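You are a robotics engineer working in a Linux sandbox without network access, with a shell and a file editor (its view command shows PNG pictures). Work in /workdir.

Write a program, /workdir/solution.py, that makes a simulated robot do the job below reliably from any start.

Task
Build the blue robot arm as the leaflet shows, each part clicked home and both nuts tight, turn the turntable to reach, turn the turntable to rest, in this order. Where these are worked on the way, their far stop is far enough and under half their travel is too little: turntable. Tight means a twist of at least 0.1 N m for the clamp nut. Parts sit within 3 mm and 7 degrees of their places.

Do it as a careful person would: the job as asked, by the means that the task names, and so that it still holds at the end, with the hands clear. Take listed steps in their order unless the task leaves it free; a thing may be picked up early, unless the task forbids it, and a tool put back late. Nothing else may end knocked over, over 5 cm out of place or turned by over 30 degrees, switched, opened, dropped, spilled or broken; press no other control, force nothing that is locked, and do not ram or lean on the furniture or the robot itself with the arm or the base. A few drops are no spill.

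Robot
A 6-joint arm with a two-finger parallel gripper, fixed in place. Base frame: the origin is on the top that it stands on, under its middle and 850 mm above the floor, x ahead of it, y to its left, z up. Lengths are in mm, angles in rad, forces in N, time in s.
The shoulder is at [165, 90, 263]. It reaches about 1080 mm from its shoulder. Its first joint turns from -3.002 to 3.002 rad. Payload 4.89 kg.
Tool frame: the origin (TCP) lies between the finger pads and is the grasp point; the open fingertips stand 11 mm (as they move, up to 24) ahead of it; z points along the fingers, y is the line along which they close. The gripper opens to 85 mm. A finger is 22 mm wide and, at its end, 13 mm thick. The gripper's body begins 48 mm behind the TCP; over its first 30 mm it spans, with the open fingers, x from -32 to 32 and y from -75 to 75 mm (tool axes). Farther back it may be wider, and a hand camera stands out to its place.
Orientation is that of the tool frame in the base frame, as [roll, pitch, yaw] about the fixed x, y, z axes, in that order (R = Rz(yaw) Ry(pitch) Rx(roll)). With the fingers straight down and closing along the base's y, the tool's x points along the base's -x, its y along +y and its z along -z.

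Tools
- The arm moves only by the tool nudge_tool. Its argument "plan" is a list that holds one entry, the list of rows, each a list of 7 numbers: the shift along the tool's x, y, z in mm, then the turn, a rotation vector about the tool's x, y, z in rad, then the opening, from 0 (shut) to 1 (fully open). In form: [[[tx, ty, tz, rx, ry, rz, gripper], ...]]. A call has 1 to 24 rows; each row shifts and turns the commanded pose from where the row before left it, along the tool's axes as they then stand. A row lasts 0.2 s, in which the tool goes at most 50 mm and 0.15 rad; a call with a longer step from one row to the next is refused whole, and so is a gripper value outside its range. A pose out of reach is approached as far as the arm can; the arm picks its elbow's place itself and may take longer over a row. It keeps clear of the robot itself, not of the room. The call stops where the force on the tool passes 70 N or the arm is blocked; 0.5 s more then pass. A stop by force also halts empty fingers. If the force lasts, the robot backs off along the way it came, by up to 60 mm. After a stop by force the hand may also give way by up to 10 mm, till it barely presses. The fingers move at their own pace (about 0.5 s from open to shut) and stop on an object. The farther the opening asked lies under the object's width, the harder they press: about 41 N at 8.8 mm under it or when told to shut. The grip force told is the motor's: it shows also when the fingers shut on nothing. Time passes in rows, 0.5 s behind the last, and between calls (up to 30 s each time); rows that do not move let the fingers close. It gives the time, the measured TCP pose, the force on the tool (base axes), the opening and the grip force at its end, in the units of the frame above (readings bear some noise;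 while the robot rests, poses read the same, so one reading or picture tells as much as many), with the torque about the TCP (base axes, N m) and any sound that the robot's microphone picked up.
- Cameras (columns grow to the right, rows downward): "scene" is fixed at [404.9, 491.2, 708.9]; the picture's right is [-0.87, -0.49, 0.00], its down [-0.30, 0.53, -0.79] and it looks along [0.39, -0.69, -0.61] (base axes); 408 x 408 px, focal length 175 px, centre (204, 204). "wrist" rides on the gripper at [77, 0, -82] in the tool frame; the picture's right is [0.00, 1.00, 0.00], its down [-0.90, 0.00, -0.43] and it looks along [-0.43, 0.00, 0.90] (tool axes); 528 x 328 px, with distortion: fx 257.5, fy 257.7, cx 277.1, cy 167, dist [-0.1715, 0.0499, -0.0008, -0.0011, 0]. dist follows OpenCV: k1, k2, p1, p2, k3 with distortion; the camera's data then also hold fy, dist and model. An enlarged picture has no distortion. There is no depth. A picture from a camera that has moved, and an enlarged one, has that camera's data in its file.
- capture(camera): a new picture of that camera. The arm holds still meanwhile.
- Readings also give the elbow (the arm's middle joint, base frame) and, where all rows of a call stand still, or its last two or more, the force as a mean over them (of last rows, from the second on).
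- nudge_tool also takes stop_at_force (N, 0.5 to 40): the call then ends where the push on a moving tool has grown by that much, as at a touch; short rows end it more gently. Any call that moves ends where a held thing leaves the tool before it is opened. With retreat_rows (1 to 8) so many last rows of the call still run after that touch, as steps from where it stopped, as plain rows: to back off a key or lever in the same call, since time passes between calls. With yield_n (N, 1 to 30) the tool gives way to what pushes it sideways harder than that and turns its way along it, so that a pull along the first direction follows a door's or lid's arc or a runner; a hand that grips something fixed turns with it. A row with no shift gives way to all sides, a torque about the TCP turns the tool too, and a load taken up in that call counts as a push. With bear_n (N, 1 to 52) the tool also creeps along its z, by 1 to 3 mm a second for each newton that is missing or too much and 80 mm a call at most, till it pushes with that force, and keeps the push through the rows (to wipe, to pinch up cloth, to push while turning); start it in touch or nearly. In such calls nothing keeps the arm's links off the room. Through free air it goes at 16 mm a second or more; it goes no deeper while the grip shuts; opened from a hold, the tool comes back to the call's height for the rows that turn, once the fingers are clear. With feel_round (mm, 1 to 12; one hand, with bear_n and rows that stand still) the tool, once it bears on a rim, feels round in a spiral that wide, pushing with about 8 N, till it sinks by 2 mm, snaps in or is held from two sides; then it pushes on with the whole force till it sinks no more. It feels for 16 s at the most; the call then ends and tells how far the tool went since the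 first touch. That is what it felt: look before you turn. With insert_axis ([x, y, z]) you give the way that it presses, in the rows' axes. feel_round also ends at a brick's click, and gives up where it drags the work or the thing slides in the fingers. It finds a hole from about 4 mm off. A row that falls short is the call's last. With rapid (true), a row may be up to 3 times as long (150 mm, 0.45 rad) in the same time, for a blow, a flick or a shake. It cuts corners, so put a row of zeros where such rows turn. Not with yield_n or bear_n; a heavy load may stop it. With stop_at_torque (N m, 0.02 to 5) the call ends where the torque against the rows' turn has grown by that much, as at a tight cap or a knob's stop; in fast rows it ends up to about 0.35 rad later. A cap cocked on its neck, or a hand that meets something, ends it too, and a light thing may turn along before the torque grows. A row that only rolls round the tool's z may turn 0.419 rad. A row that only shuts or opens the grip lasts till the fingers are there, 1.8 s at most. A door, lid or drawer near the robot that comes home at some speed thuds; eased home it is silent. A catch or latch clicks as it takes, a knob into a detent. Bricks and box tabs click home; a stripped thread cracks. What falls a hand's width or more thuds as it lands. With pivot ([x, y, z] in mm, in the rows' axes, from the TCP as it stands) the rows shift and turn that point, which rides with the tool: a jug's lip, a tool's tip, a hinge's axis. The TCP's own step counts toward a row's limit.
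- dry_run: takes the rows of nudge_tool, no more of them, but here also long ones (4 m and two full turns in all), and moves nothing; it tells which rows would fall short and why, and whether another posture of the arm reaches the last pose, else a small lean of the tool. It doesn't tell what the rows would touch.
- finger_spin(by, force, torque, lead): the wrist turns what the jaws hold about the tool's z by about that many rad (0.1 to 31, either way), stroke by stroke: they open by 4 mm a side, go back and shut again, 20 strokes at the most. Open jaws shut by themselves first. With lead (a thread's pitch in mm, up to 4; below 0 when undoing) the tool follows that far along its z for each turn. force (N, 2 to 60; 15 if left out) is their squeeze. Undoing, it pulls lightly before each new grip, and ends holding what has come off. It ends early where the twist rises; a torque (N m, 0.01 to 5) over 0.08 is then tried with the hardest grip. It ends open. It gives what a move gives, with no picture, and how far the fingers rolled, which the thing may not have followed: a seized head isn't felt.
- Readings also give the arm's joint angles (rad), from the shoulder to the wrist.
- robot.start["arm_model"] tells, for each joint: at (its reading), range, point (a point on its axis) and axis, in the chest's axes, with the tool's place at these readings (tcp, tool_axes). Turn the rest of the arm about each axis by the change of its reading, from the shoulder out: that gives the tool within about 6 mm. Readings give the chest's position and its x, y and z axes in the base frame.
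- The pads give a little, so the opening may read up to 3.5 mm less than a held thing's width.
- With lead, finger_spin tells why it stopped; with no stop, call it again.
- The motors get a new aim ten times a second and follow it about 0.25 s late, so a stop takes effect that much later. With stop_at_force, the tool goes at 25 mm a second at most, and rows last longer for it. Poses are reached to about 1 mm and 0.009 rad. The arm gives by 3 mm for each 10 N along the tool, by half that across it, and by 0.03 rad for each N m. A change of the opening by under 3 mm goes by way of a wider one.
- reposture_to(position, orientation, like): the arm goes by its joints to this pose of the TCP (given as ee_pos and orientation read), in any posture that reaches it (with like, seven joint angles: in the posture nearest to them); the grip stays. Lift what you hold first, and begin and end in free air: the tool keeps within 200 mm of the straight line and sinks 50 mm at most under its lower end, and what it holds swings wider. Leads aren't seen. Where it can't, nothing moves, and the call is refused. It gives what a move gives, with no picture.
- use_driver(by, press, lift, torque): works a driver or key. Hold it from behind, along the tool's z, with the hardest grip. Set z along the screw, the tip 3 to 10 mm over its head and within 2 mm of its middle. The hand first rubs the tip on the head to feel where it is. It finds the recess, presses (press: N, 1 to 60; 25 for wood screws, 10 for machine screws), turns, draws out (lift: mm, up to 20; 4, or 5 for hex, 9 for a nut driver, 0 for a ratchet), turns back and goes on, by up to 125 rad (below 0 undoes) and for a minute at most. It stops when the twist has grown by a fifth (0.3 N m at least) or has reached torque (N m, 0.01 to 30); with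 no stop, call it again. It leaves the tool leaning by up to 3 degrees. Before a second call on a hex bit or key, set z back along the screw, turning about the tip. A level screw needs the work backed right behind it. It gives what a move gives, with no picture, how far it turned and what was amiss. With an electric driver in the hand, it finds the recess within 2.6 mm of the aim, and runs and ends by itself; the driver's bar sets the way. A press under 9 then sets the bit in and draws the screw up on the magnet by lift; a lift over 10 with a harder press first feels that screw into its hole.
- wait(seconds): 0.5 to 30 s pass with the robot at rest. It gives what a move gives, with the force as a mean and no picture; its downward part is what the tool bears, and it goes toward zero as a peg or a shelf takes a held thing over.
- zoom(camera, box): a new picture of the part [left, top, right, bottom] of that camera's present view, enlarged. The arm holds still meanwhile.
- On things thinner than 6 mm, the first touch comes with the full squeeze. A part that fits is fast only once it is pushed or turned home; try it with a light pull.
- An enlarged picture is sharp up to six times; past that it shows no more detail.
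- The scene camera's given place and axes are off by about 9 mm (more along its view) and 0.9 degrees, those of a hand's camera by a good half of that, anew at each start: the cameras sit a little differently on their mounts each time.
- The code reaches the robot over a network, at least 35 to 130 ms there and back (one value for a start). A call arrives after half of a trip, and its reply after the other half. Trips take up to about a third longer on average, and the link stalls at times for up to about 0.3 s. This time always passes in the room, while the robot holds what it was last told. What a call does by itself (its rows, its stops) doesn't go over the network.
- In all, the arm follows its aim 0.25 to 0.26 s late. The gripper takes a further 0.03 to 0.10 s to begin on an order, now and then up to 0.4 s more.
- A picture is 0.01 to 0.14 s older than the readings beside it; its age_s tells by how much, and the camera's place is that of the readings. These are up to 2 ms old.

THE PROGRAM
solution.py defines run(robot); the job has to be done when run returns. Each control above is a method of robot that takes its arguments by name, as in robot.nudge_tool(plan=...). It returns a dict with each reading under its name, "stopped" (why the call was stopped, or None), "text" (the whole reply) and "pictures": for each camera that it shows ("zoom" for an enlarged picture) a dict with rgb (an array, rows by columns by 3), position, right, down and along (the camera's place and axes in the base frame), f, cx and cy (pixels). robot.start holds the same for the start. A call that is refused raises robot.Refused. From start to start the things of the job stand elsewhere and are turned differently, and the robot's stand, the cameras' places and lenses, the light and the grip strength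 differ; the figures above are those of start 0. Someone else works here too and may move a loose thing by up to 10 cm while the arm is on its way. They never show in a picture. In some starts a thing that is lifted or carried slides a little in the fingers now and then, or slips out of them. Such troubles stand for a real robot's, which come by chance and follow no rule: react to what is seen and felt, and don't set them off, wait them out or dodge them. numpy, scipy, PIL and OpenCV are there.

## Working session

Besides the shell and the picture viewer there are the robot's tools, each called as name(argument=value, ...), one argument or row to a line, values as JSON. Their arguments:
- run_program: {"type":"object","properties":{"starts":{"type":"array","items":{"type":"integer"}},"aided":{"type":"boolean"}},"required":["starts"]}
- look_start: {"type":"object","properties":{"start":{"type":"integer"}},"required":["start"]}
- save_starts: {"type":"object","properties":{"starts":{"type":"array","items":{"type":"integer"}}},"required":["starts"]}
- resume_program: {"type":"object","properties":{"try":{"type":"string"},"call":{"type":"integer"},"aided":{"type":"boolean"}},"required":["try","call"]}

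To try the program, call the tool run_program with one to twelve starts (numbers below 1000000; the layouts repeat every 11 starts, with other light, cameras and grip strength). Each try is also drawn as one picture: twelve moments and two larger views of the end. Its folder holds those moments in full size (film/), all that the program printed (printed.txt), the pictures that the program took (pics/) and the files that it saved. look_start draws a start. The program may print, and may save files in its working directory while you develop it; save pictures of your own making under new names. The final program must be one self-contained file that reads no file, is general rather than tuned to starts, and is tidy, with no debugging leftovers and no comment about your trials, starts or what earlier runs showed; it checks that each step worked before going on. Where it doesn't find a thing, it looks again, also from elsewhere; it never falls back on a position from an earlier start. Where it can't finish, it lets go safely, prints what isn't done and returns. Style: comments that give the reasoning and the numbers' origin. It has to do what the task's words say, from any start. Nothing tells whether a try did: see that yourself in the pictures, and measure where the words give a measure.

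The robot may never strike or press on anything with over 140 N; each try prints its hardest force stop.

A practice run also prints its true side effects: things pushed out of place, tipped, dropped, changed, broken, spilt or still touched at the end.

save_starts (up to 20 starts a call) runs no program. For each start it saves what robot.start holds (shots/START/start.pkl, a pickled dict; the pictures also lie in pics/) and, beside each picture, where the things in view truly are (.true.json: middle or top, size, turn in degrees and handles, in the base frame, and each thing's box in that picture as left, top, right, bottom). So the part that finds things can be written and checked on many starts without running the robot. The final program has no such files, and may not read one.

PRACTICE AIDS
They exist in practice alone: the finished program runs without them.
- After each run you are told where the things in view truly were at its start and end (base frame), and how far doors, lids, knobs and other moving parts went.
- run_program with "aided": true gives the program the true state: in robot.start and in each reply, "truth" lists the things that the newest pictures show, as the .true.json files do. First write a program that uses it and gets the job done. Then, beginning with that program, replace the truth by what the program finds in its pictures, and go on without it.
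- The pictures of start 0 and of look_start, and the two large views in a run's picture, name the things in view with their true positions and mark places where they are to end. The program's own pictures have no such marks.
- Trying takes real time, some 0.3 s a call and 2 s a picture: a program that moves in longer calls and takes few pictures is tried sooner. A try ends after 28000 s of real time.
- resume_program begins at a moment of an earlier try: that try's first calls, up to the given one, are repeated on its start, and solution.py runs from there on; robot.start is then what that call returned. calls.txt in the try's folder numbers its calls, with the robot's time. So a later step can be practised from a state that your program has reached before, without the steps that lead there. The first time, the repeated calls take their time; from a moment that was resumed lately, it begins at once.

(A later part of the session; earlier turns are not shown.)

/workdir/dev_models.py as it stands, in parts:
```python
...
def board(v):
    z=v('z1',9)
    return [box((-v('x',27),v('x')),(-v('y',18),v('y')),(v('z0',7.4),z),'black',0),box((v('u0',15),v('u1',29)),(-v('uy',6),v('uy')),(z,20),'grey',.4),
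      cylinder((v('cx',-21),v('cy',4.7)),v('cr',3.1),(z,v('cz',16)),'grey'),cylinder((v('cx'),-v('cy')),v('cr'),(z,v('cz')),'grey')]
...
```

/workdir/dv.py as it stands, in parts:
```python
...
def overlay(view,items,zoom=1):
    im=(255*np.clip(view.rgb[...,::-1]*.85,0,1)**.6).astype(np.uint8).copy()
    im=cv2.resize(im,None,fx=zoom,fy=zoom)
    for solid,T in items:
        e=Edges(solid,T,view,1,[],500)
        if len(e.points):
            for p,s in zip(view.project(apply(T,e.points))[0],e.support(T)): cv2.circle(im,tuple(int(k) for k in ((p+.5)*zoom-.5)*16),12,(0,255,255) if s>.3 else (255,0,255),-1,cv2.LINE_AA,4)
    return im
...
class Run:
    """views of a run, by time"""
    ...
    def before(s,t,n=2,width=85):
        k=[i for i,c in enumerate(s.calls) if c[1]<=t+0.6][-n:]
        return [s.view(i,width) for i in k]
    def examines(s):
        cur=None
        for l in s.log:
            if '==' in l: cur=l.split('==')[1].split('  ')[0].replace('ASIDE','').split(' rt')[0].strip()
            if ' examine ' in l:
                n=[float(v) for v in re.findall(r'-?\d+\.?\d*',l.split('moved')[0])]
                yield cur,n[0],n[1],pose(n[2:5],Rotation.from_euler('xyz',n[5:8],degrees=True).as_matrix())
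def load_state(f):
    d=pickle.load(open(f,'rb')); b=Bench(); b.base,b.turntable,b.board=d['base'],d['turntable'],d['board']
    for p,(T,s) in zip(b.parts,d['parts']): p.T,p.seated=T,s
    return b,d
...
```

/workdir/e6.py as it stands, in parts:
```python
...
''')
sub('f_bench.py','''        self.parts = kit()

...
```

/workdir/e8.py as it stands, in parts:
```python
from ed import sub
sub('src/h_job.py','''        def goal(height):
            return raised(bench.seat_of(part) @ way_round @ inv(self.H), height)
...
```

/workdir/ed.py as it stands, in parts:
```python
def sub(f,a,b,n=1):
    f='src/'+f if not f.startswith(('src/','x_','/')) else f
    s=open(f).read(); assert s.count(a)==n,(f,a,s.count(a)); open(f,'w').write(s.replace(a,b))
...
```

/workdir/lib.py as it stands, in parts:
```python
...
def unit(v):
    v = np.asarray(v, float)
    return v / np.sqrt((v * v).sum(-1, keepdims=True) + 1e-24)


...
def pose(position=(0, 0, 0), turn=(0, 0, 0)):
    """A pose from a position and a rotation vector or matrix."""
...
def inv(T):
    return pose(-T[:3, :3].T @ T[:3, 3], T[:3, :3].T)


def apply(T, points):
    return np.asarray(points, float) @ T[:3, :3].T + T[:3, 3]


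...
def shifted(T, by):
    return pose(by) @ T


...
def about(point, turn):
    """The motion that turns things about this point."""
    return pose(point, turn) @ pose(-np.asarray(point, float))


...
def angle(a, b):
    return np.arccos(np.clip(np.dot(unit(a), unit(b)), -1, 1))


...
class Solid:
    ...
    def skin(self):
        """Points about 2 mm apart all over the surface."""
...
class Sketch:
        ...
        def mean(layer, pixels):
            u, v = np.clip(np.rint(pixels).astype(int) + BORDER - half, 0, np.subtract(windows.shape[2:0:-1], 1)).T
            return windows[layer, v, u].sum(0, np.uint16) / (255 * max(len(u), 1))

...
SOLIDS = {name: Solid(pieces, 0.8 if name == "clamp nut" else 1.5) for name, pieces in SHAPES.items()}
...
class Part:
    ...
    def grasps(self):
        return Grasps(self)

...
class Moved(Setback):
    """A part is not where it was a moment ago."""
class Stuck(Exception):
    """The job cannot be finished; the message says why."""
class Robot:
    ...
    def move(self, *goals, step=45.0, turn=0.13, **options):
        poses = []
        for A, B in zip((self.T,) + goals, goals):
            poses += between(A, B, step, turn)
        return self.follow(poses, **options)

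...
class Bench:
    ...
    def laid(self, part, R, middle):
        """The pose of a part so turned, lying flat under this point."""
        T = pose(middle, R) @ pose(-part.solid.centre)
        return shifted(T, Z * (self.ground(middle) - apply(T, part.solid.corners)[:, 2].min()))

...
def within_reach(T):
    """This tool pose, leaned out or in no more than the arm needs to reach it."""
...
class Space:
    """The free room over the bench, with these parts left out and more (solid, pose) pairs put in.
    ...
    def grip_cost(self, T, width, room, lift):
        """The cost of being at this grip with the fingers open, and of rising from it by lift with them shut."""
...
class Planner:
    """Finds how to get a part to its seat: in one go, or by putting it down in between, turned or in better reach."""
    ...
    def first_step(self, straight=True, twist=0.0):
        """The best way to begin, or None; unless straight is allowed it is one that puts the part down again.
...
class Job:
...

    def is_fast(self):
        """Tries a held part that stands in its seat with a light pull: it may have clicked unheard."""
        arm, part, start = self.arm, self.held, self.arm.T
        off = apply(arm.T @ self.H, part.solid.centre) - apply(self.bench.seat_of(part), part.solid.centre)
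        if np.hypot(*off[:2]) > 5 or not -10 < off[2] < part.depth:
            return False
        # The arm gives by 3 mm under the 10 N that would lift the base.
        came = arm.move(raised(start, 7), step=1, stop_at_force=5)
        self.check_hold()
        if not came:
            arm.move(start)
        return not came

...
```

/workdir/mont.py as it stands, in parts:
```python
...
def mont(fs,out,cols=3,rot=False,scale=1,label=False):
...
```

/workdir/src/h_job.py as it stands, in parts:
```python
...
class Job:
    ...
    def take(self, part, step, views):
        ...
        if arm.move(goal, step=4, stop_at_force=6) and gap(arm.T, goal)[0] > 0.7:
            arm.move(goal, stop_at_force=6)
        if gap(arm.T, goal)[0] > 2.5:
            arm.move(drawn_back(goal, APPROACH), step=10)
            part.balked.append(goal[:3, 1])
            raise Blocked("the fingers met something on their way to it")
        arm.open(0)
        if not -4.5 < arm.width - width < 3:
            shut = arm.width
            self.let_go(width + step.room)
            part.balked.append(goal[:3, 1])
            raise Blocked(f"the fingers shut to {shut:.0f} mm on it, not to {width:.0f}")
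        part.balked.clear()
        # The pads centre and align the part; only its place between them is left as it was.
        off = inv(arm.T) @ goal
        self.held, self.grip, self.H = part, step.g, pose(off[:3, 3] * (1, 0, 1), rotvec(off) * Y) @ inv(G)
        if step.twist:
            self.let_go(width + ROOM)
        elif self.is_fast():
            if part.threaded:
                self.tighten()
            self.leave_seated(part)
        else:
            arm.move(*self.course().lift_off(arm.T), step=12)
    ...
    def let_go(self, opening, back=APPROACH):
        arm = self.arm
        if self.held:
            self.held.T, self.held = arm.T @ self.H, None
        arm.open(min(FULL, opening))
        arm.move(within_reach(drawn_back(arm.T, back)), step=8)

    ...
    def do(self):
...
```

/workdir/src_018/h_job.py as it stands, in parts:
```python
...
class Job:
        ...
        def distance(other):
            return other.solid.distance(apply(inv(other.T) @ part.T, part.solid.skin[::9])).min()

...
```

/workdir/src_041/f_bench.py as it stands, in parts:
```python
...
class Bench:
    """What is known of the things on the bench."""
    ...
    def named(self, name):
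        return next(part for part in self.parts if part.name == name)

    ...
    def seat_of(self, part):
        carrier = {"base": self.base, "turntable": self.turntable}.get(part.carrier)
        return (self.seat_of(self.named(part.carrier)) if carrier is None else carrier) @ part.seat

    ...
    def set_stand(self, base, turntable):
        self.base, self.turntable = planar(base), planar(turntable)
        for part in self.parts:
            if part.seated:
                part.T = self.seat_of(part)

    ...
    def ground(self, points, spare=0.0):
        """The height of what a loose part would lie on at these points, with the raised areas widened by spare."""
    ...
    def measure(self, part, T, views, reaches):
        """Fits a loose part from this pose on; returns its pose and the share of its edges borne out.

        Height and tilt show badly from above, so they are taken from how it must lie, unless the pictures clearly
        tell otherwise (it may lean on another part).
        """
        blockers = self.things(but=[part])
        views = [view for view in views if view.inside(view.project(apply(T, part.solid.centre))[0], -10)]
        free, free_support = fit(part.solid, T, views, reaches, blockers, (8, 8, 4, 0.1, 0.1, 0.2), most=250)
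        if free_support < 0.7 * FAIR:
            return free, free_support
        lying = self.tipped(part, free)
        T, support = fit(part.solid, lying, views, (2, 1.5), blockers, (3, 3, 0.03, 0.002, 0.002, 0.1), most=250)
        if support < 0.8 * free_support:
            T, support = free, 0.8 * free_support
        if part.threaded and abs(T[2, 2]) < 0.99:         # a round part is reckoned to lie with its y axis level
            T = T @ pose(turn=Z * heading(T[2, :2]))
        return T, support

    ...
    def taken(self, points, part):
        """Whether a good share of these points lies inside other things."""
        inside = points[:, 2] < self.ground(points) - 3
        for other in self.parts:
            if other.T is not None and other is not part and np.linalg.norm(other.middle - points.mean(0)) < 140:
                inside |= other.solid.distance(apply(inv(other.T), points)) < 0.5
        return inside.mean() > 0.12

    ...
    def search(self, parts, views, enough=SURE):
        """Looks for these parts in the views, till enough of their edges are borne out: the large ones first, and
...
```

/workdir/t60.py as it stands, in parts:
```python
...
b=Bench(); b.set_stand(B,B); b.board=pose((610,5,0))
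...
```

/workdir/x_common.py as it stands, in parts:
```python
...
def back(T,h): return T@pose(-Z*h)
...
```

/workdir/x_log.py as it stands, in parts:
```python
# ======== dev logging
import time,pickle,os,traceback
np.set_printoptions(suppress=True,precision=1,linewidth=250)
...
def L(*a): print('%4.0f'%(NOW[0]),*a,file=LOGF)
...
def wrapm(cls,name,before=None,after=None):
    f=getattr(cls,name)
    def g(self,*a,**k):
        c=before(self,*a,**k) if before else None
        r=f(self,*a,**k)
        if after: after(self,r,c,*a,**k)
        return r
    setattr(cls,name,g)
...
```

```bash
cd /workdir && cat > e9.py <<'EOF'
from ed import sub
sub('f_bench.py','''        inside = points[:, 2] < self.ground(points) - 3
''','''        # The base's black sockets look much like the control board on its back.
        inside = points[:, 2] < self.ground(points) - 3
        inside |= SOLIDS["base"].distance(apply(inv(self.base), points)) < 0.5
''')
sub('f_bench.py','''        if support < 0.8 * free_support:
            T, support = free, 0.8 * free_support
''','''        # A nut on its head looks like an upright one whose collar has sunk into the bench, which none can do.
        middle = apply(free, part.solid.centre)
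        sunk = part.threaded and middle[2] - self.ground(middle) < part.solid.centre[2] - 2
        if support < 0.8 * free_support and not sunk:
            T, support = free, 0.8 * free_support
''')
sub('h_job.py','''            shut = arm.width
            self.let_go(width + step.room)
''','''            shut = arm.width
            if step.twist and shut > width:
                # It has jammed askew instead of turning. Held so, it can be drawn to where it is easier to get at.
                inward = 50 * unit((bench.board[:3, 3] - part.middle) * (1, 1, 0))
                arm.move(within_reach(shifted(arm.T, inward)), step=4, stop_at_force=5)
                part.T = shifted(T, (arm.T - goal)[:3, 3] * (1, 1, 0))
            self.let_go(width + step.room)
''')
EOF
python3 e9.py && ./mk.sh && cat > t62.py <<'EOF'
from dv import *
import time
r=Run(43,135); b=Bench(); b.set_stand(r.base,r.base); p=b.named('control board')
b2,_=load_state(sorted(glob.glob(r.d+'/state*.pkl'))[0]); b.board=b2.board
def share(T): 
    pts=apply(T,p.solid.skin[::5]); return round(float((SOLIDS['base'].distance(apply(inv(b.base),pts))<0.5).mean()),2), b.taken(pts,p)
print('seat',share(b.seat_of(p)),[ (n,share(T)) for n,t,s,T in r.examines() if n=='control board'][:5])
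q=b.named('battery pack'); pts=apply(b.seat_of(q),q.solid.skin[::5]); print('battery seat',(SOLIDS['base'].distance(apply(inv(b.base),pts))<0.5).mean())
vs=r.before(71,9)
for o,o2 in zip(b.parts,b2.parts): o.T=o2.T if o is not p and o is not q else None
t=time.time(); s=b.search([p],vs); print(s[p],p.T is not None and (p.middle,p.T[2,2]),time.time()-t)
mont([overlay(v,[(p.solid,p.T)] if p.T is not None else []) for v in vs[2:5]],'m.png',3,scale=.8) if 'mont' in dir() else None
EOF
sed -i 's/^import time/import time\nfrom mont import mont/' t62.py; timeout 300 python3 t62.py & timeout 300 python3 t60.py | tail -11; wait; grep -n "def within_reach" -A12 src/*.py | cut -c1-150
```

```text
at [293.38  18.51   4.78]
  up 0.35 [294.65  17.09   6.41] 0.9999976300777886
   examine from it: 0.59 -0.9999947120673448
  down 0.60 [294.42  18.29   6.46] -0.9999957111900255
   examine from it: 0.60 -0.9999957111900255
at [629.28 -13.6   18.48]
  up 0.33 [630.39 -14.33  14.4 ] 0.9999998849695252
   examine from it: 0.53 -0.9999967968690472
  down 0.54 [630.45 -14.27  14.47] -0.999993553181644
   examine from it: 0.54 -0.999993553181644
0.22 0.35 0.45
seat (0.09, np.False_) [('control board', (0.56, np.True_)), ('control board', (0.88, np.True_)), ('control board', (0.91, np.True_)), ('control board', (0.92, np.True_)), ('control board', (0.9, np.True_))]
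battery seat 0.043052837573385516
0.25646027848919384 (array([ 590.37, -580.96,   24.76]), np.float64(0.9986293126421731)) 33.05848002433777
src/g_plan.py:60:def within_reach(T):
src/g_plan.py-61-    """This tool pose, leaned out or in no more than the arm needs to reach it."""
src/g_plan.py-62-    sideways = cross(unit((T[:3, 3] - FIRST_AXIS) * (1, 1, 0)), Z)
src/g_plan.py-63-    roll = np.clip(roll_of(T), 0.001 - ROLL, ROLL - 0.001)
src/g_plan.py-64-    for lean in sorted(np.arange(-0.8, 0.81, 0.1), key=abs):
src/g_plan.py-65-        leaned = tool_pose(T[:3, 3], apply(pose(turn=lean * sideways), T[:3, 2]), roll)
src/g_plan.py-66-        if links(leaned) is not None:
src/g_plan.py-67-            return leaned
src/g_plan.py-68-    return T
src/g_plan.py-69-
src/g_plan.py-70-
src/g_plan.py-71-def leanings(angles, first=0.0):
src/g_plan.py-72-    """What a plumb line strays by for each unit of its height: nothing, then by these angles towards eight sides."""
```

View /workdir/m.png

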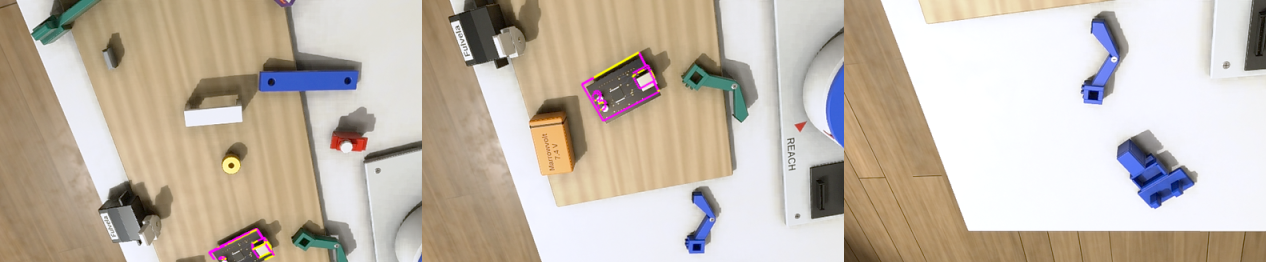

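```bash
cd /workdir && cat > e10.py <<'EOF'
from ed import sub
sub('h_job.py','''                # It has jammed askew instead of turning. Held so, it can be drawn to where it is easier to get at.
                inward = 50 * unit((bench.board[:3, 3] - part.middle) * (1, 1, 0))
                arm.move(within_reach(shifted(arm.T, inward)), step=4, stop_at_force=5)
                part.T = shifted(T, (arm.T - goal)[:3, 3] * (1, 1, 0))
''','''                self.draw_in(part, goal, width, step.room)
                part.T = shifted(T, (arm.T - goal)[:3, 3] * (1, 1, 0))
''')
sub('h_job.py','''    def is_fast(self):
''','''    def draw_in(self, part, grip, width, room):
        """A part may jam askew between the pads instead of turning. Held so, it is drawn towards the board, where it
        is easier to get at, as far as the way is free."""
        space = Space(self.bench, [part], grip[:3, 3])
        inward = unit((self.bench.board[:3, 3] - part.middle) * (1, 1, 0))
        stops = (shifted(grip, way * inward + Z) for way in (20, 40, 60))
        free = itertools.takewhile(lambda T: space.grip_cost(T, width, room, 10) < np.inf, stops)
        self.arm.move(*free, step=4, stop_at_force=5)

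    def is_fast(self):
''')
EOF
python3 e10.py && ./mk.sh && awk 'length>120' src/*.py; cat > t63.py <<'EOF'
from dv import *
import lib
b=Bench(); B=pose((869.4,205,0)); b.set_stand(B,B); b.board=pose((710,5,0)); p=b.named('battery pack')
for n,xy,yaw in (('claw plate',(1022,65),-161),('blue claw finger',(974,-27),-7)):
    q=b.named(n); q.T=b.laid(q,pose(turn=np.radians(yaw)*Z)[:3,:3],np.array([*xy,0.]))
class J: bench=b
for back in (0,20,40,60):
    xy=np.array([1130,-53,0.]); inward=unit((b.board[:3,3]-xy)*(1,1,0))
    p.T=b.laid(p,pose(turn=np.radians(-67.7)*Z)[:3,:3],xy+back*inward)
    pl,st=Job.plan(J,p); w=p.grasps.width[st.g]; g=st.T@p.grasps.G[st.g]
    sp=Space(b,[p],g[:3,3])
    print(back,'twist',st.twist,'w',w,'lean %.0f'%np.degrees(angle(g[:3,2],-Z)),[round(float(sp.grip_cost(shifted(g,k*inward+Z),w,st.room,10)),1) for k in (20,40,60)])
EOF
timeout 200 python3 t63.py
cat > x_flip.py <<'EOF'


# ======== dev: forces a jam on the battery, then has the program lay the nut on its head and right it again
PH=dict(jam=True,lie=True,n=0)
_plan=Job.plan; _ex=Bench.examine
def plan(s,part,straight=True):
    if part.name=='battery pack' and PH['jam']:
        PH['jam']=False; gr=part.grasps; oc=gr.own_cost
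        gr.own_cost=lambda g: oc(g) if gr.width[g]>45 else np.inf
        pl=Planner(s.bench,part); st=pl.first_step(True,0.35) or pl.first_step(True,-0.35); gr.own_cost=oc
        if st: return pl,st
    pl,st=_plan(s,part,straight)
    if part.threaded and st and st.straight:
        if not PH['lie']: L('  RIGHTED',part.T[2,2]); raise Stuck('righted')
        PH['lie']=False; L('  NOW ON ITS HEAD'); raise Moved('dev: on its head now')
    return pl,st
def examine(s,part,views):
    T,sup=_ex(s,part,views)
    if part.threaded:
        L('  seen z-axis %.2f support %.2f'%(T[2,2],sup))
        if PH['lie']: T=T@about(part.solid.centre,np.pi*Y)
    return T,sup
Job.plan=plan; Bench.examine=examine
def next_part(s):
    PH['n']+=1
    if PH['n']>12: raise Stuck('enough')
    b=s.bench.named('battery pack')
    return (s.bench.named('left clamp nut') if b.seated else b),True
Job.next_part=next_part
wrapm(Job,'draw_in',before=lambda s,*a:s.arm.T,after=lambda s,r,c,*a:L('  DREW',(s.arm.T-c)[:3,3]))
EOF
./mk.sh x_log.py x_flip.py && python3 -c "import solution" && rm -f log.txt
```

```text
0 twist -0.35 w 51.7 lean 45 [0.0, 0.0, 0.0]
20 twist 0 w 51.7 lean 45 [0.0, 0.0, 0.0]
40 twist 0 w 51.7 lean 30 [0.0, 0.0, 0.2]
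60 twist 0 w 51.7 lean 30 [0.0, 0.0, 0.0]
```

run_program(
  starts=[135,136,139,120],
)

```text
start 135: the program ran to its end; ended at 576 s after 368 calls; force stops 0; side effects: none; picture: runs/044_start135/film.png
truly, at the start (base frame, mm): robot arm base middle [771.0, -481.0, 31.0], turned -45.0 degrees; clamp bar middle [552.0, -410.0, 11.0], turned 29.0 degrees; control board middle [595.0, -583.0, 18.0], turned 61.0 degrees; battery pack middle [567.0, -658.0, 19.0], turned 131.0 degrees; shoulder servo middle [476.0, -607.0, 25.0], turned 137.0 degrees; clamp nut middle [533.0, -507.0, 15.0], turned 121.0 degrees; upper arm middle [352.0, -327.0, 25.0], turned -2.0 degrees; elbow servo middle [490.0, -346.0, 24.0], turned 173.0 degrees; servo clip middle [494.0, -472.0, 21.0], turned 35.0 degrees; forearm middle [372.0, -434.0, 28.0], turned 62.0 degrees; claw plate middle [835.0, -706.0, 11.0], turned 170.0 degrees; claw servo middle [614.0, -436.0, 15.0], turned -63.0 degrees; claw finger middle [735.0, -653.0, 6.0], turned -55.0 degrees; claw finger middle [664.0, -537.0, 14.0], turned 177.0 degrees; turntable middle [762.0, -467.0, 68.0], turned to 0.0 degrees (shut 0.0, open 120.0); small capacitor middle [727.0, 88.0, 261.0], turned -45.0 degrees
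truly, at the end (base frame, mm): robot arm base middle [771.0, -481.0, 31.0], turned -45.0 degrees; clamp bar middle [552.0, -409.0, 11.0], turned 29.0 degrees; control board middle [595.0, -583.0, 18.0], turned 61.0 degrees; battery pack middle [851.0, -516.0, 22.0], turned -44.0 degrees; shoulder servo middle [477.0, -610.0, 25.0], turned 132.0 degrees; clamp nut middle [534.0, -527.0, 15.0], turned -164.0 degrees; upper arm middle [352.0, -327.0, 25.0], turned -2.0 degrees; elbow servo middle [490.0, -346.0, 24.0], turned 173.0 degrees; servo clip middle [494.0, -472.0, 21.0], turned 35.0 degrees; forearm middle [372.0, -434.0, 28.0], turned 62.0 degrees; claw plate middle [835.0, -706.0, 11.0], turned 170.0 degrees; claw servo middle [614.0, -436.0, 15.0], turned -63.0 degrees; claw finger middle [735.0, -653.0, 6.0], turned -55.0 degrees; claw finger middle [664.0, -537.0, 14.0], turned 177.0 degrees; turntable middle [762.0, -467.0, 68.0], turned to 0.0 degrees (shut 0.0, open 120.0); plywood parts board middle [506.0, -498.0, 12.0], turned -45.0 degrees
truly, parts that move: turntable turns from 0 (shut) to 120 (open) degrees: 0 at the start, 0 to 0 on the way, 0 at the end; boards drawer slides from 0 (shut) to 118 (open) mm: 0 at the start, 0 to 0 on the way, 0 at the end; sweep button slides from 0 (shut) to 3 (open) mm: -0 at the start, -0 to -0 on the way, -0 at the end
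left clamp nut: it no longer lies where it did
left clamp nut: dev: on its head now
Giving up enough
Not done: the control board is not in; the shoulder servo is not in; the clamp bar is not in; the left clamp nut is not in; the right clamp nut is not in; the upper arm is not in; the elbow servo is not in; the servo clip is not in; the forearm is not in; the claw plate is not in; the claw servo is not in; the green claw finger is not in; the blue claw finger is not in; the turntable was not turned to REACH; the turntable was not turned back to REST.

start 136: the program ran to its end; ended at 507 s after 259 calls; force stops 0; side effects: none; picture: runs/044_start136/film.png
truly, at the start (base frame, mm): robot arm base middle [885.0, 205.0, 31.0], turned 0.0 degrees; clamp bar middle [719.0, 1.0, 12.0], turned -143.0 degrees; control board middle [674.0, 128.0, 10.0], turned 13.0 degrees; battery pack middle [1052.0, -49.0, 11.0], turned -68.0 degrees; shoulder servo middle [811.0, -84.0, 27.0], turned -88.0 degrees; clamp nut middle [474.0, 12.0, 7.0], turned 162.0 degrees; upper arm middle [459.0, 78.0, 23.0], turned 79.0 degrees; elbow servo middle [418.0, 21.0, 18.0], turned -163.0 degrees; servo clip middle [568.0, -16.0, 21.0], turned -152.0 degrees; forearm middle [632.0, -118.0, 7.0], turned -165.0 degrees; claw plate middle [1022.0, 65.0, 11.0], turned -161.0 degrees; claw servo middle [803.0, 9.0, 23.0], turned 121.0 degrees; claw finger middle [848.0, 71.0, 14.0], turned 73.0 degrees; turntable middle [869.0, 208.0, 68.0], turned to 0.0 degrees (shut 0.0, open 120.0)
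truly, at the end (base frame, mm): robot arm base middle [885.0, 205.0, 31.0], turned 0.0 degrees; clamp bar middle [689.0, -44.0, 12.0], turned -144.0 degrees; control board middle [674.0, 128.0, 10.0], turned 13.0 degrees; battery pack middle [967.0, 237.0, 22.0], turned 0.0 degrees; shoulder servo middle [811.0, -84.0, 27.0], turned -88.0 degrees; clamp nut middle [474.0, 12.0, 7.0], turned 162.0 degrees; clamp nut middle [748.0, -110.0, 7.0], turned -57.0 degrees; upper arm middle [459.0, 78.0, 23.0], turned 79.0 degrees; elbow servo middle [418.0, 21.0, 18.0], turned -163.0 degrees; servo clip middle [568.0, -16.0, 21.0], turned -152.0 degrees; forearm middle [632.0, -118.0, 7.0], turned -165.0 degrees; claw plate middle [1022.0, 65.0, 11.0], turned -161.0 degrees; claw servo middle [803.0, 9.0, 23.0], turned 122.0 degrees; claw finger middle [974.0, -27.0, 6.0], turned -7.0 degrees; claw finger middle [848.0, 71.0, 14.0], turned 74.0 degrees; turntable middle [869.0, 208.0, 68.0], turned to 0.0 degrees (shut 0.0, open 120.0)
truly, parts that move: turntable turns from 0 (shut) to 120 (open) degrees: 0 at the start, 0 to 0 on the way, 0 at the end; proto drawer slides from 0 (shut) to 118 (open) mm: 0 at the start, 0 to 0 on the way, 0 at the end; fifth-lowest-row far-right drawer slides from 0 (shut) to 118 (open) mm: 4 at the start, 4 to 4 on the way, 4 at the end; servo angle dial turns from -90 (shut) to 90 (open) degrees: -0 at the start, -0 to -0 on the way, -0 at the end
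left clamp nut: it no longer lies where it did
left clamp nut: it no longer lies where it did
left clamp nut: it no longer lies where it did
left clamp nut: it no longer lies where it did
left clamp nut: it no longer lies where it did
left clamp nut: it no longer lies where it did
left clamp nut: it no longer lies where it did
left clamp nut: it no longer lies where it did
left clamp nut: it no longer lies where it did
left clamp nut: it no longer lies where it did
Giving up enough
Not done: the control board is not in; the shoulder servo is not in; the clamp bar is not in; the left clamp nut is not in; the right clamp nut is not in; the upper arm is not in; the elbow servo is not in; the servo clip is not in; the forearm is not in; the claw plate is not in; the claw servo is not in; the green claw finger is not in; the blue claw finger is not in; the turntable was not turned to REACH; the turntable was not turned back to REST.

start 139: the program ran to its end; ended at 480 s after 249 calls; force stops 0; side effects: none; picture: runs/044_start139/film.png
truly, at the start (base frame, mm): robot arm base middle [867.0, 200.0, 31.0], turned -3.0 degrees; clamp bar middle [858.0, 41.0, 9.0], turned -179.0 degrees; control board middle [965.0, 53.0, 10.0], turned 121.0 degrees; battery pack middle [619.0, -89.0, 18.0], turned 79.0 degrees; shoulder servo middle [519.0, 128.0, 19.0], turned 85.0 degrees; clamp nut middle [798.0, 4.0, 15.0], turned 179.0 degrees; upper arm middle [421.0, 69.0, 27.0], turned 110.0 degrees; elbow servo middle [358.0, -35.0, 18.0], turned -103.0 degrees; servo clip middle [555.0, -46.0, 21.0], turned 121.0 degrees; forearm middle [719.0, -85.0, 28.0], turned -164.0 degrees; claw plate middle [712.0, 56.0, 19.0], turned 3.0 degrees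; claw servo middle [459.0, -100.0, 15.0], turned -61.0 degrees; claw finger middle [722.0, 0.0, 14.0], turned 179.0 degrees; claw finger middle [604.0, 105.0, 10.0], turned -167.0 degrees; turntable middle [851.0, 204.0, 68.0], turned to 0.0 degrees (shut 0.0, open 120.0); robot arm leaflet middle [562.0, 409.0, 133.0], turned -1.0 degrees
truly, at the end (base frame, mm): robot arm base middle [867.0, 200.0, 31.0], turned -4.0 degrees; clamp bar middle [858.0, 41.0, 9.0], turned -179.0 degrees; control board middle [965.0, 53.0, 10.0], turned 121.0 degrees; battery pack middle [951.0, 227.0, 22.0], turned -4.0 degrees; shoulder servo middle [519.0, 128.0, 19.0], turned 85.0 degrees; clamp nut middle [308.0, 65.0, 7.0], turned 26.0 degrees; clamp nut middle [798.0, 4.0, 15.0], turned 179.0 degrees; upper arm middle [421.0, 69.0, 27.0], turned 110.0 degrees; elbow servo middle [358.0, -35.0, 18.0], turned -103.0 degrees; servo clip middle [555.0, -46.0, 21.0], turned 121.0 degrees; forearm middle [719.0, -85.0, 28.0], turned -164.0 degrees; claw plate middle [712.0, 56.0, 19.0], turned 3.0 degrees; claw servo middle [459.0, -100.0, 15.0], turned -61.0 degrees; claw finger middle [722.0, 0.0, 14.0], turned 179.0 degrees; claw finger middle [604.0, 105.0, 10.0], turned -167.0 degrees; turntable middle [851.0, 204.0, 68.0], turned to 0.0 degrees (shut 0.0, open 120.0)
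truly, parts that move: turntable turns from 0 (shut) to 120 (open) degrees: 0 at the start, 0 to 0 on the way, 0 at the end; wire drawer slides from 0 (shut) to 118 (open) mm: 0 at the start, 0 to 0 on the way, 0 at the end
left clamp nut: it no longer lies where it did
left clamp nut: it no longer lies where it did
left clamp nut: it no longer lies where it did
left clamp nut: it no longer lies where it did
left clamp nut: it no longer lies where it did
left clamp nut: it no longer lies where it did
left clamp nut: it no longer lies where it did
left clamp nut: it no longer lies where it did
left clamp nut: it no longer lies where it did
left clamp nut: it no longer lies where it did
left clamp nut: it no longer lies where it did
Giving up enough
Not done: the control board is not in; the shoulder servo is not in; the clamp bar is not in; the left clamp nut is not in; the right clamp nut is not in; the upper arm is not in; the elbow servo is not in; the servo clip is not in; the forearm is not in; the claw plate is not in; the claw servo is not in; the green claw finger is not in; the blue claw finger is not in; the turntable was not turned to REACH; the turntable was not turned back to REST.

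start 120: the program ran to its end; ended at 469 s after 289 calls; force stops 0; side effects: none; picture: runs/044_start120/film.png
truly, at the start (base frame, mm): robot arm base middle [885.0, 205.0, 31.0], turned 0.0 degrees; clamp bar middle [415.0, 101.0, 4.0], turned 61.0 degrees; control board middle [896.0, 52.0, 18.0], turned 88.0 degrees; battery pack middle [909.0, -60.0, 19.0], turned -65.0 degrees; shoulder servo middle [515.0, 112.0, 23.0], turned 102.0 degrees; clamp nut middle [466.0, -59.0, 8.0], turned -84.0 degrees; upper arm middle [521.0, -11.0, 27.0], turned -45.0 degrees; elbow servo middle [419.0, -20.0, 18.0], turned -21.0 degrees; servo clip middle [723.0, 127.0, 13.0], turned 21.0 degrees; forearm middle [726.0, -52.0, 28.0], turned 55.0 degrees; claw plate middle [820.0, -14.0, 19.0], turned -100.0 degrees; claw servo middle [645.0, 125.0, 15.0], turned 156.0 degrees; claw finger middle [805.0, 105.0, 10.0], turned 177.0 degrees; turntable middle [869.0, 208.0, 68.0], turned to 0.0 degrees (shut 0.0, open 120.0); servo horn middle [222.0, 249.0, 71.0], turned to -0.0 degrees (shut -92.0, open 92.0); battery pack middle [288.0, 241.0, 46.0], turned 0.0 degrees
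truly, at the end (base frame, mm): robot arm base middle [885.0, 205.0, 31.0], turned 0.0 degrees; clamp bar middle [415.0, 101.0, 4.0], turned 61.0 degrees; control board middle [896.0, 52.0, 18.0], turned 88.0 degrees; battery pack middle [967.0, 237.0, 21.0], turned -1.0 degrees; shoulder servo middle [515.0, 112.0, 23.0], turned 102.0 degrees; clamp nut middle [691.0, 5.0, 15.0], turned 154.0 degrees; clamp nut middle [466.0, -59.0, 8.0], turned -84.0 degrees; upper arm middle [522.0, -12.0, 27.0], turned -45.0 degrees; elbow servo middle [419.0, -20.0, 18.0], turned -21.0 degrees; servo clip middle [723.0, 127.0, 13.0], turned 21.0 degrees; forearm middle [726.0, -52.0, 28.0], turned 55.0 degrees; claw plate middle [820.0, -14.0, 19.0], turned -100.0 degrees; claw servo middle [645.0, 125.0, 15.0], turned 156.0 degrees; claw finger middle [805.0, 105.0, 10.0], turned 177.0 degrees; turntable middle [869.0, 208.0, 68.0], turned to 0.0 degrees (shut 0.0, open 120.0); plywood parts board middle [710.0, 5.0, 12.0], turned 0.0 degrees
truly, parts that move: turntable turns from 0 (shut) to 120 (open) degrees: 0 at the start, 0 to 0 on the way, 0 at the end; servo horn turns from -92 (shut) to 92 (open) degrees: -0 at the start, -0 to -0 on the way, -0 at the end; boards drawer slides from 0 (shut) to 118 (open) mm: 0 at the start, 0 to 0 on the way, 0 at the end; proto drawer slides from 0 (shut) to 118 (open) mm: 0 at the start, 0 to 0 on the way, 0 at the end; sweep button slides from 0 (shut) to 3 (open) mm: -0 at the start, -0 to -0 on the way, -0 at the end; servo tester switch turns from -12 (shut) to 12 (open) degrees: -12 at the start, -12 to -12 on the way, -12 at the end
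left clamp nut: it no longer lies where it did
left clamp nut: it no longer lies where it did
left clamp nut: it no longer lies where it did
left clamp nut: it no longer lies where it did
left clamp nut: it no longer lies where it did
left clamp nut: dev: on its head now
Giving up righted
Not done: the control board is not in; the shoulder servo is not in; the clamp bar is not in; the left clamp nut is not in; the right clamp nut is not in; the upper arm is not in; the elbow servo is not in; the servo clip is not in; the forearm is not in; the claw plate is not in; the claw servo is not in; the green claw finger is not in; the blue claw finger is not in; the turntable was not turned to REACH; the turntable was not turned back to REST.
```

```bash
cd /workdir; for s in 135 136 139 120; do echo "== $s"; grep -nE "DREW|seen z-axis|NOW ON ITS HEAD|RIGHTED|take|parking|no longer" runs/044_start$s/log.txt | cut -c1-200 | head -40; done
```

```text
== 135
5: 110   take w29.7+12 tip[ 4.  0. 15.] dir[ 0.3  0.  -1. ] lean 15 roll 2.9 cost 1.4 seat 
15: 192   seen z-axis 1.00 support 0.60
16: 192   take w16.7+12 tip[-0.  0.  8.] dir[0.3 0.  1. ] lean 15 roll -0.4 cost 35.6 PARK 
17: 204   SETBACK it no longer lies where it did
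20: 213   seen z-axis 1.00 support 0.58
21: 213   take w16.7+12 tip[-0.  0.  8.] dir[0.3 0.  1. ] lean 15 roll 0.4 cost 35.6 PARK 
23: 236   parking [ 534.1 -526.7   20.9][180.   0. -60.] [ 534.1 -526.7   20.9][180.   0. -60.]
25: 244   parking [ 488.8 -542.6   40.7][-180.    72.8 -150. ] [ 486.2 -544.1   16.3][ 90. -45. 120.]
29: 272   seen z-axis 0.01 support 0.31
32: 272   seen z-axis -1.00 support 0.61
33: 272   NOW ON ITS HEAD
37: 279   seen z-axis -1.00 support 0.60
38: 279   take w16.7+12 tip[-0.  0.  8.] dir[0.3 0.  1. ] lean 15 roll 0.4 cost 35.6 PARK 
40: 296   parking [ 534.1 -526.7   22.4][180.   0. -60.] [ 534.1 -526.7   20.9][180.   0. -60.]
44: 316   seen z-axis -1.00 support 0.58
45: 316   take w16.7+12 tip[-0.  0.  8.] dir[0.3 0.  1. ] lean 15 roll 0.1 cost 35.6 PARK 
47: 332   parking [ 534.1 -526.7   21.3][180.   0. -60.] [ 534.1 -526.7   20.9][180.   0. -60.]
52: 350   seen z-axis -1.00 support 0.57
53: 350   take w16.7+12 tip[-0.  0.  8.] dir[0.3 0.  1. ] lean 15 roll 0.3 cost 35.6 PARK 
55: 370   parking [ 534.1 -526.7   21.4][180.   0. -60.] [ 534.1 -526.7   20.9][180.   0. -60.]
59: 389   seen z-axis -1.00 support 0.56
60: 389   take w16.7+12 tip[-0.  0.  8.] dir[0.3 0.  1. ] lean 15 roll -0.3 cost 35.6 PARK 
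62: 407   parking [ 534.1 -526.7   20.9][180.   0. -60.] [ 534.1 -526.7   20.9][180.   0. -60.]
67: 425   seen z-axis -1.00 support 0.58
68: 425   take w16.7+12 tip[-0.  0.  8.] dir[0.3 0.  1. ] lean 15 roll -0.1 cost 35.6 PARK 
70: 444   parking [ 534.1 -526.7   20.9][180.   0. -60.] [ 534.1 -526.7   20.9][180.   0. -60.]
75: 463   seen z-axis -1.00 support 0.57
76: 463   take w16.7+12 tip[-0.  0.  8.] dir[0.3 0.  1. ] lean 15 roll 0.0 cost 35.6 PARK 
78: 484   parking [ 534.1 -526.7   20.9][180.   0. -60.] [ 534.1 -526.7   20.9][180.   0. -60.]
83: 503   seen z-axis -1.00 support 0.54
84: 503   take w16.7+12 tip[-0.  0.  8.] dir[0.3 0.  1. ] lean 15 roll -0.3 cost 35.6 PARK 
86: 524   parking [ 534.1 -526.7   21.4][180.   0. -60.] [ 534.1 -526.7   20.9][180.   0. -60.]
90: 541   seen z-axis -1.00 support 0.57
91: 541   take w16.7+12 tip[-0.  0.  8.] dir[0.3 0.  1. ] lean 15 roll 0.0 cost 35.6 PARK 
93: 560   parking [ 534.1 -526.7   21.2][180.   0. -60.] [ 534.1 -526.7   20.9][180.   0. -60.]
== 136
6: 117   take w51.7+12 tip[ 0. -0. 11.] dir[ 0.   0.5 -0.9] lean 30 roll -0.6 cost 7.7 PARK 
8: 158   parking [650.6  25.5   8. ][  0.   0. -60.] [650.6  25.5   8. ][  0.   0. -60.]
13: 184   take w29.7+12 tip[ 4.  0. 15.] dir[ 0.3  0.  -1. ] lean 15 roll 0.9 cost 1.1 seat 
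23: 238   seen z-axis 1.00 support 0.58
24: 238   take w16.7+12 tip[5. 0. 8.] dir[0.3 0.  1. ] lean 15 roll 2.9 cost 37.7 PARK 
25: 259   SETBACK it no longer lies where it did
28: 271   seen z-axis 1.00 support 0.54
29: 271   take w16.7+12 tip[5. 0. 8.] dir[0.3 0.  1. ] lean 15 roll 2.9 cost 37.2 PARK 
30: 285   SETBACK it no longer lies where it did
33: 297   seen z-axis 1.00 support 0.57
34: 297   take w16.7+12 tip[5. 0. 8.] dir[0.3 0.  1. ] lean 15 roll 2.9 cost 37.2 PARK 
35: 310   SETBACK it no longer lies where it did
38: 322   seen z-axis 1.00 support 0.57
39: 322   take w16.7+12 tip[5. 0. 8.] dir[0.3 0.  1. ] lean 15 roll 2.9 cost 37.1 PARK 
40: 336   SETBACK it no longer lies where it did
43: 348   seen z-axis 1.00 support 0.56
44: 348   take w16.7+12 tip[5. 0. 8.] dir[0.3 0.  1. ] lean 15 roll 2.9 cost 37.7 PARK 
45: 363   SETBACK it no longer lies where it did
48: 375   seen z-axis 1.00 support 0.56
49: 375   take w16.7+12 tip[5. 0. 8.] dir[0.3 0.  1. ] lean 15 roll 2.9 cost 37.7 PARK 
50: 391   SETBACK it no longer lies where it did
53: 403   seen z-axis 1.00 support 0.57
54: 403   take w16.7+12 tip[5. 0. 8.] dir[0.3 0.  1. ] lean 15 roll 2.9 cost 37.3 PARK 
55: 419   SETBACK it no longer lies where it did
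58: 432   seen z-axis 1.00 support 0.57
59: 432   take w16.7+12 tip[5. 0. 8.] dir[0.3 0.  1. ] lean 15 roll 2.9 cost 37.2 PARK 
60: 447   SETBACK it no longer lies where it did
63: 460   seen z-axis 1.00 support 0.56
64: 460   take w16.7+12 tip[5. 0. 8.] dir[0.3 0.  1. ] lean 15 roll 2.9 cost 37.1 PARK 
65: 474   SETBACK it no longer lies where it did
68: 486   seen z-axis 1.00 support 0.57
69: 486   take w16.7+12 tip[5. 0. 8.] dir[0.3 0.  1. ] lean 15 roll 2.9 cost 37.1 PARK 
70: 500   SETBACK it no longer lies where it did
== 139
6: 114   take w29.7+12 tip[-0.  0. 14.] dir[ 0.  0. -1.] lean 16 roll -1.9 cost 0.9 seat 
16: 198   seen z-axis 1.00 support 0.56
17: 198   take w16.7+12 tip[4. 0. 6.] dir[0.5 0.  0.9] lean 30 roll 2.0 cost 35.8 PARK 
18: 214   SETBACK it no longer lies where it did
21: 225   seen z-axis 1.00 support 0.57
22: 225   take w16.7+12 tip[4. 0. 6.] dir[0.5 0.  0.9] lean 30 roll 2.0 cost 35.8 PARK 
23: 240   SETBACK it no longer lies where it did
26: 252   seen z-axis 1.00 support 0.55
27: 252   take w16.7+12 tip[4. 0. 6.] dir[0.5 0.  0.9] lean 30 roll 2.0 cost 35.8 PARK 
28: 266   SETBACK it no longer lies where it did
31: 277   seen z-axis 1.00 support 0.57
32: 277   take w16.7+12 tip[4. 0. 6.] dir[0.5 0.  0.9] lean 30 roll 2.0 cost 35.8 PARK 
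33: 293   SETBACK it no longer lies where it did
36: 305   seen z-axis 1.00 support 0.51
37: 305   take w16.7+12 tip[4. 0. 6.] dir[0.5 0.  0.9] lean 30 roll 2.2 cost 35.9 PARK 
38: 320   SETBACK it no longer lies where it did
41: 332   seen z-axis 1.00 support 0.54
42: 332   take w16.7+12 tip[4. 0. 6.] dir[0.5 0.  0.9] lean 30 roll 2.2 cost 35.9 PARK 
43: 346   SETBACK it no longer lies where it did
46: 358   seen z-axis 1.00 support 0.56
47: 358   take w16.7+12 tip[4. 0. 6.] dir[0.5 0.  0.9] lean 30 roll 2.1 cost 35.9 PARK 
48: 372   SETBACK it no longer lies where it did
51: 383   seen z-axis 1.00 support 0.56
52: 383   take w16.7+12 tip[4. 0. 6.] dir[0.5 0.  0.9] lean 30 roll 2.2 cost 35.9 PARK 
53: 397   SETBACK it no longer lies where it did
56: 409   seen z-axis 1.00 support 0.57
57: 409   take w16.7+12 tip[4. 0. 6.] dir[0.5 0.  0.9] lean 30 roll 2.2 cost 35.9 PARK 
58: 423   SETBACK it no longer lies where it did
61: 435   seen z-axis 1.00 support 0.54
62: 435   take w16.7+12 tip[4. 0. 6.] dir[0.5 0.  0.9] lean 30 roll 2.0 cost 35.8 PARK 
63: 448   SETBACK it no longer lies where it did
66: 460   seen z-axis 1.00 support 0.56
67: 460   take w16.7+12 tip[4. 0. 6.] dir[0.5 0.  0.9] lean 30 roll 2.0 cost 35.8 PARK 
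68: 474   SETBACK it no longer lies where it did
== 120
6: 112   take w29.7+12 tip[ 4.  0. 15.] dir[ 0.3  0.  -1. ] lean 15 roll 1.0 cost 1.1 seat 
16: 190   seen z-axis 1.00 support 0.58
17: 190   take w16.7+12 tip[-0.  0.  8.] dir[0.3 0.  1. ] lean 15 roll 0.2 cost 35.6 PARK 
18: 203   SETBACK it no longer lies where it did
21: 212   seen z-axis 1.00 support 0.56
22: 212   take w16.7+12 tip[-0.  0.  8.] dir[0.3 0.  1. ] lean 15 roll -0.1 cost 35.6 PARK 
23: 224   SETBACK it no longer lies where it did
26: 231   seen z-axis 1.00 support 0.55
27: 231   take w16.7+12 tip[-0.  0.  8.] dir[0.3 0.  1. ] lean 15 roll -0.0 cost 35.6 PARK 
28: 242   SETBACK it no longer lies where it did
31: 250   seen z-axis 1.00 support 0.51
32: 250   take w16.7+12 tip[-0.  0.  8.] dir[0.3 0.  1. ] lean 15 roll -0.1 cost 35.6 PARK 
33: 264   SETBACK it no longer lies where it did
36: 272   seen z-axis 1.00 support 0.56
37: 272   take w16.7+12 tip[-0.  0.  8.] dir[0.3 0.  1. ] lean 15 roll 0.2 cost 35.7 PARK 
38: 286   SETBACK it no longer lies where it did
41: 294   seen z-axis 1.00 support 0.53
42: 294   take w16.7+12 tip[-0.  0.  8.] dir[0.3 0.  1. ] lean 15 roll 0.5 cost 35.6 PARK 
44: 312   parking [650.7  21.5  21.5][-180.    72.8  -90. ] [650.7  18.5  16.3][ 90. -45. 180.]
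46: 319   parking [630.7  21.5  42.9][-180.    72.8  -90. ] [630.7  18.5  16.3][ 90. -45. 180.]
50: 339   seen z-axis 0.00 support 0.59
51: 339   take w16.7+12 tip[-3.  0.  3.] dir[ 0.5  0.  -0.9] lean 60 roll -1.2 cost 14.0 PARK 
53: 357   parking [691.    4.9   9.6][-0.  17.2 15. ] [690.7   4.8   8.1][  0.   0. 150.]
58: 378   seen z-axis -1.00 support 0.51
59: 378   NOW ON ITS HEAD
63: 387   seen z-axis -1.00 support 0.52
64: 387   take w16.7+12 tip[-0.  0.  8.] dir[0.3 0.  1. ] lean 15 roll 0.1 cost 35.6 PARK 
66: 407   parking [650.7  21.5  21.8][-180.    72.8  -90. ] [650.7  18.5  16.3][ 90. -45. 180.]
70: 428   seen z-axis -0.00 support 0.61
71: 428   take w16.7+12 tip[-3.  0.  3.] dir[ 0.5  0.  -0.9] lean 60 roll -1.3 cost 14.0 PARK 
73: 444   parking [691.    4.9   9.6][-0.  17.2 15. ] [690.7   4.8   8.1][  0.   0. 150.]
78: 465   seen z-axis 1.00 support 0.56
79: 465   RIGHTED 0.9999955551075097
96:    if not PH['lie']: L('  RIGHTED',part.T[2,2]); raise Stuck('righted')
```

```bash
cd /workdir; cat x_flip.py; wc -l src/*.py
```

```text
# ======== dev: forces a jam on the battery, then has the program lay the nut on its head and right it again
PH=dict(jam=True,lie=True,n=0)
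_plan=Job.plan; _ex=Bench.examine
def plan(s,part,straight=True):
    if part.name=='battery pack' and PH['jam']:
        PH['jam']=False; gr=part.grasps; oc=gr.own_cost
        gr.own_cost=lambda g: oc(g) if gr.width[g]>45 else np.inf
        pl=Planner(s.bench,part); st=pl.first_step(True,0.35) or pl.first_step(True,-0.35); gr.own_cost=oc
        if st: return pl,st
    pl,st=_plan(s,part,straight)
    if part.threaded and st and st.straight:
        if not PH['lie']: L('  RIGHTED',part.T[2,2]); raise Stuck('righted')
        PH['lie']=False; L('  NOW ON ITS HEAD'); raise Moved('dev: on its head now')
    return pl,st
def examine(s,part,views):
    T,sup=_ex(s,part,views)
    if part.threaded:
        L('  seen z-axis %.2f support %.2f'%(T[2,2],sup))
        if PH['lie']: T=T@about(part.solid.centre,np.pi*Y)
    return T,sup
Job.plan=plan; Bench.examine=examine
def next_part(s):
    PH['n']+=1
    if PH['n']>12: raise Stuck('enough')
    b=s.bench.named('battery pack')
    return (s.bench.named('left clamp nut') if b.seated else b),True
Job.next_part=next_part
wrapm(Job,'draw_in',before=lambda s,*a:s.arm.T,after=lambda s,r,c,*a:L('  DREW',(s.arm.T-c)[:3,3]))
   104 src/a_head.py
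   121 src/b_solid.py
   365 src/c_vision.py
   238 src/d_kit.py
   208 src/e_arm.py
   312 src/f_bench.py
   546 src/g_plan.py
   668 src/h_job.py
  2562 total
```

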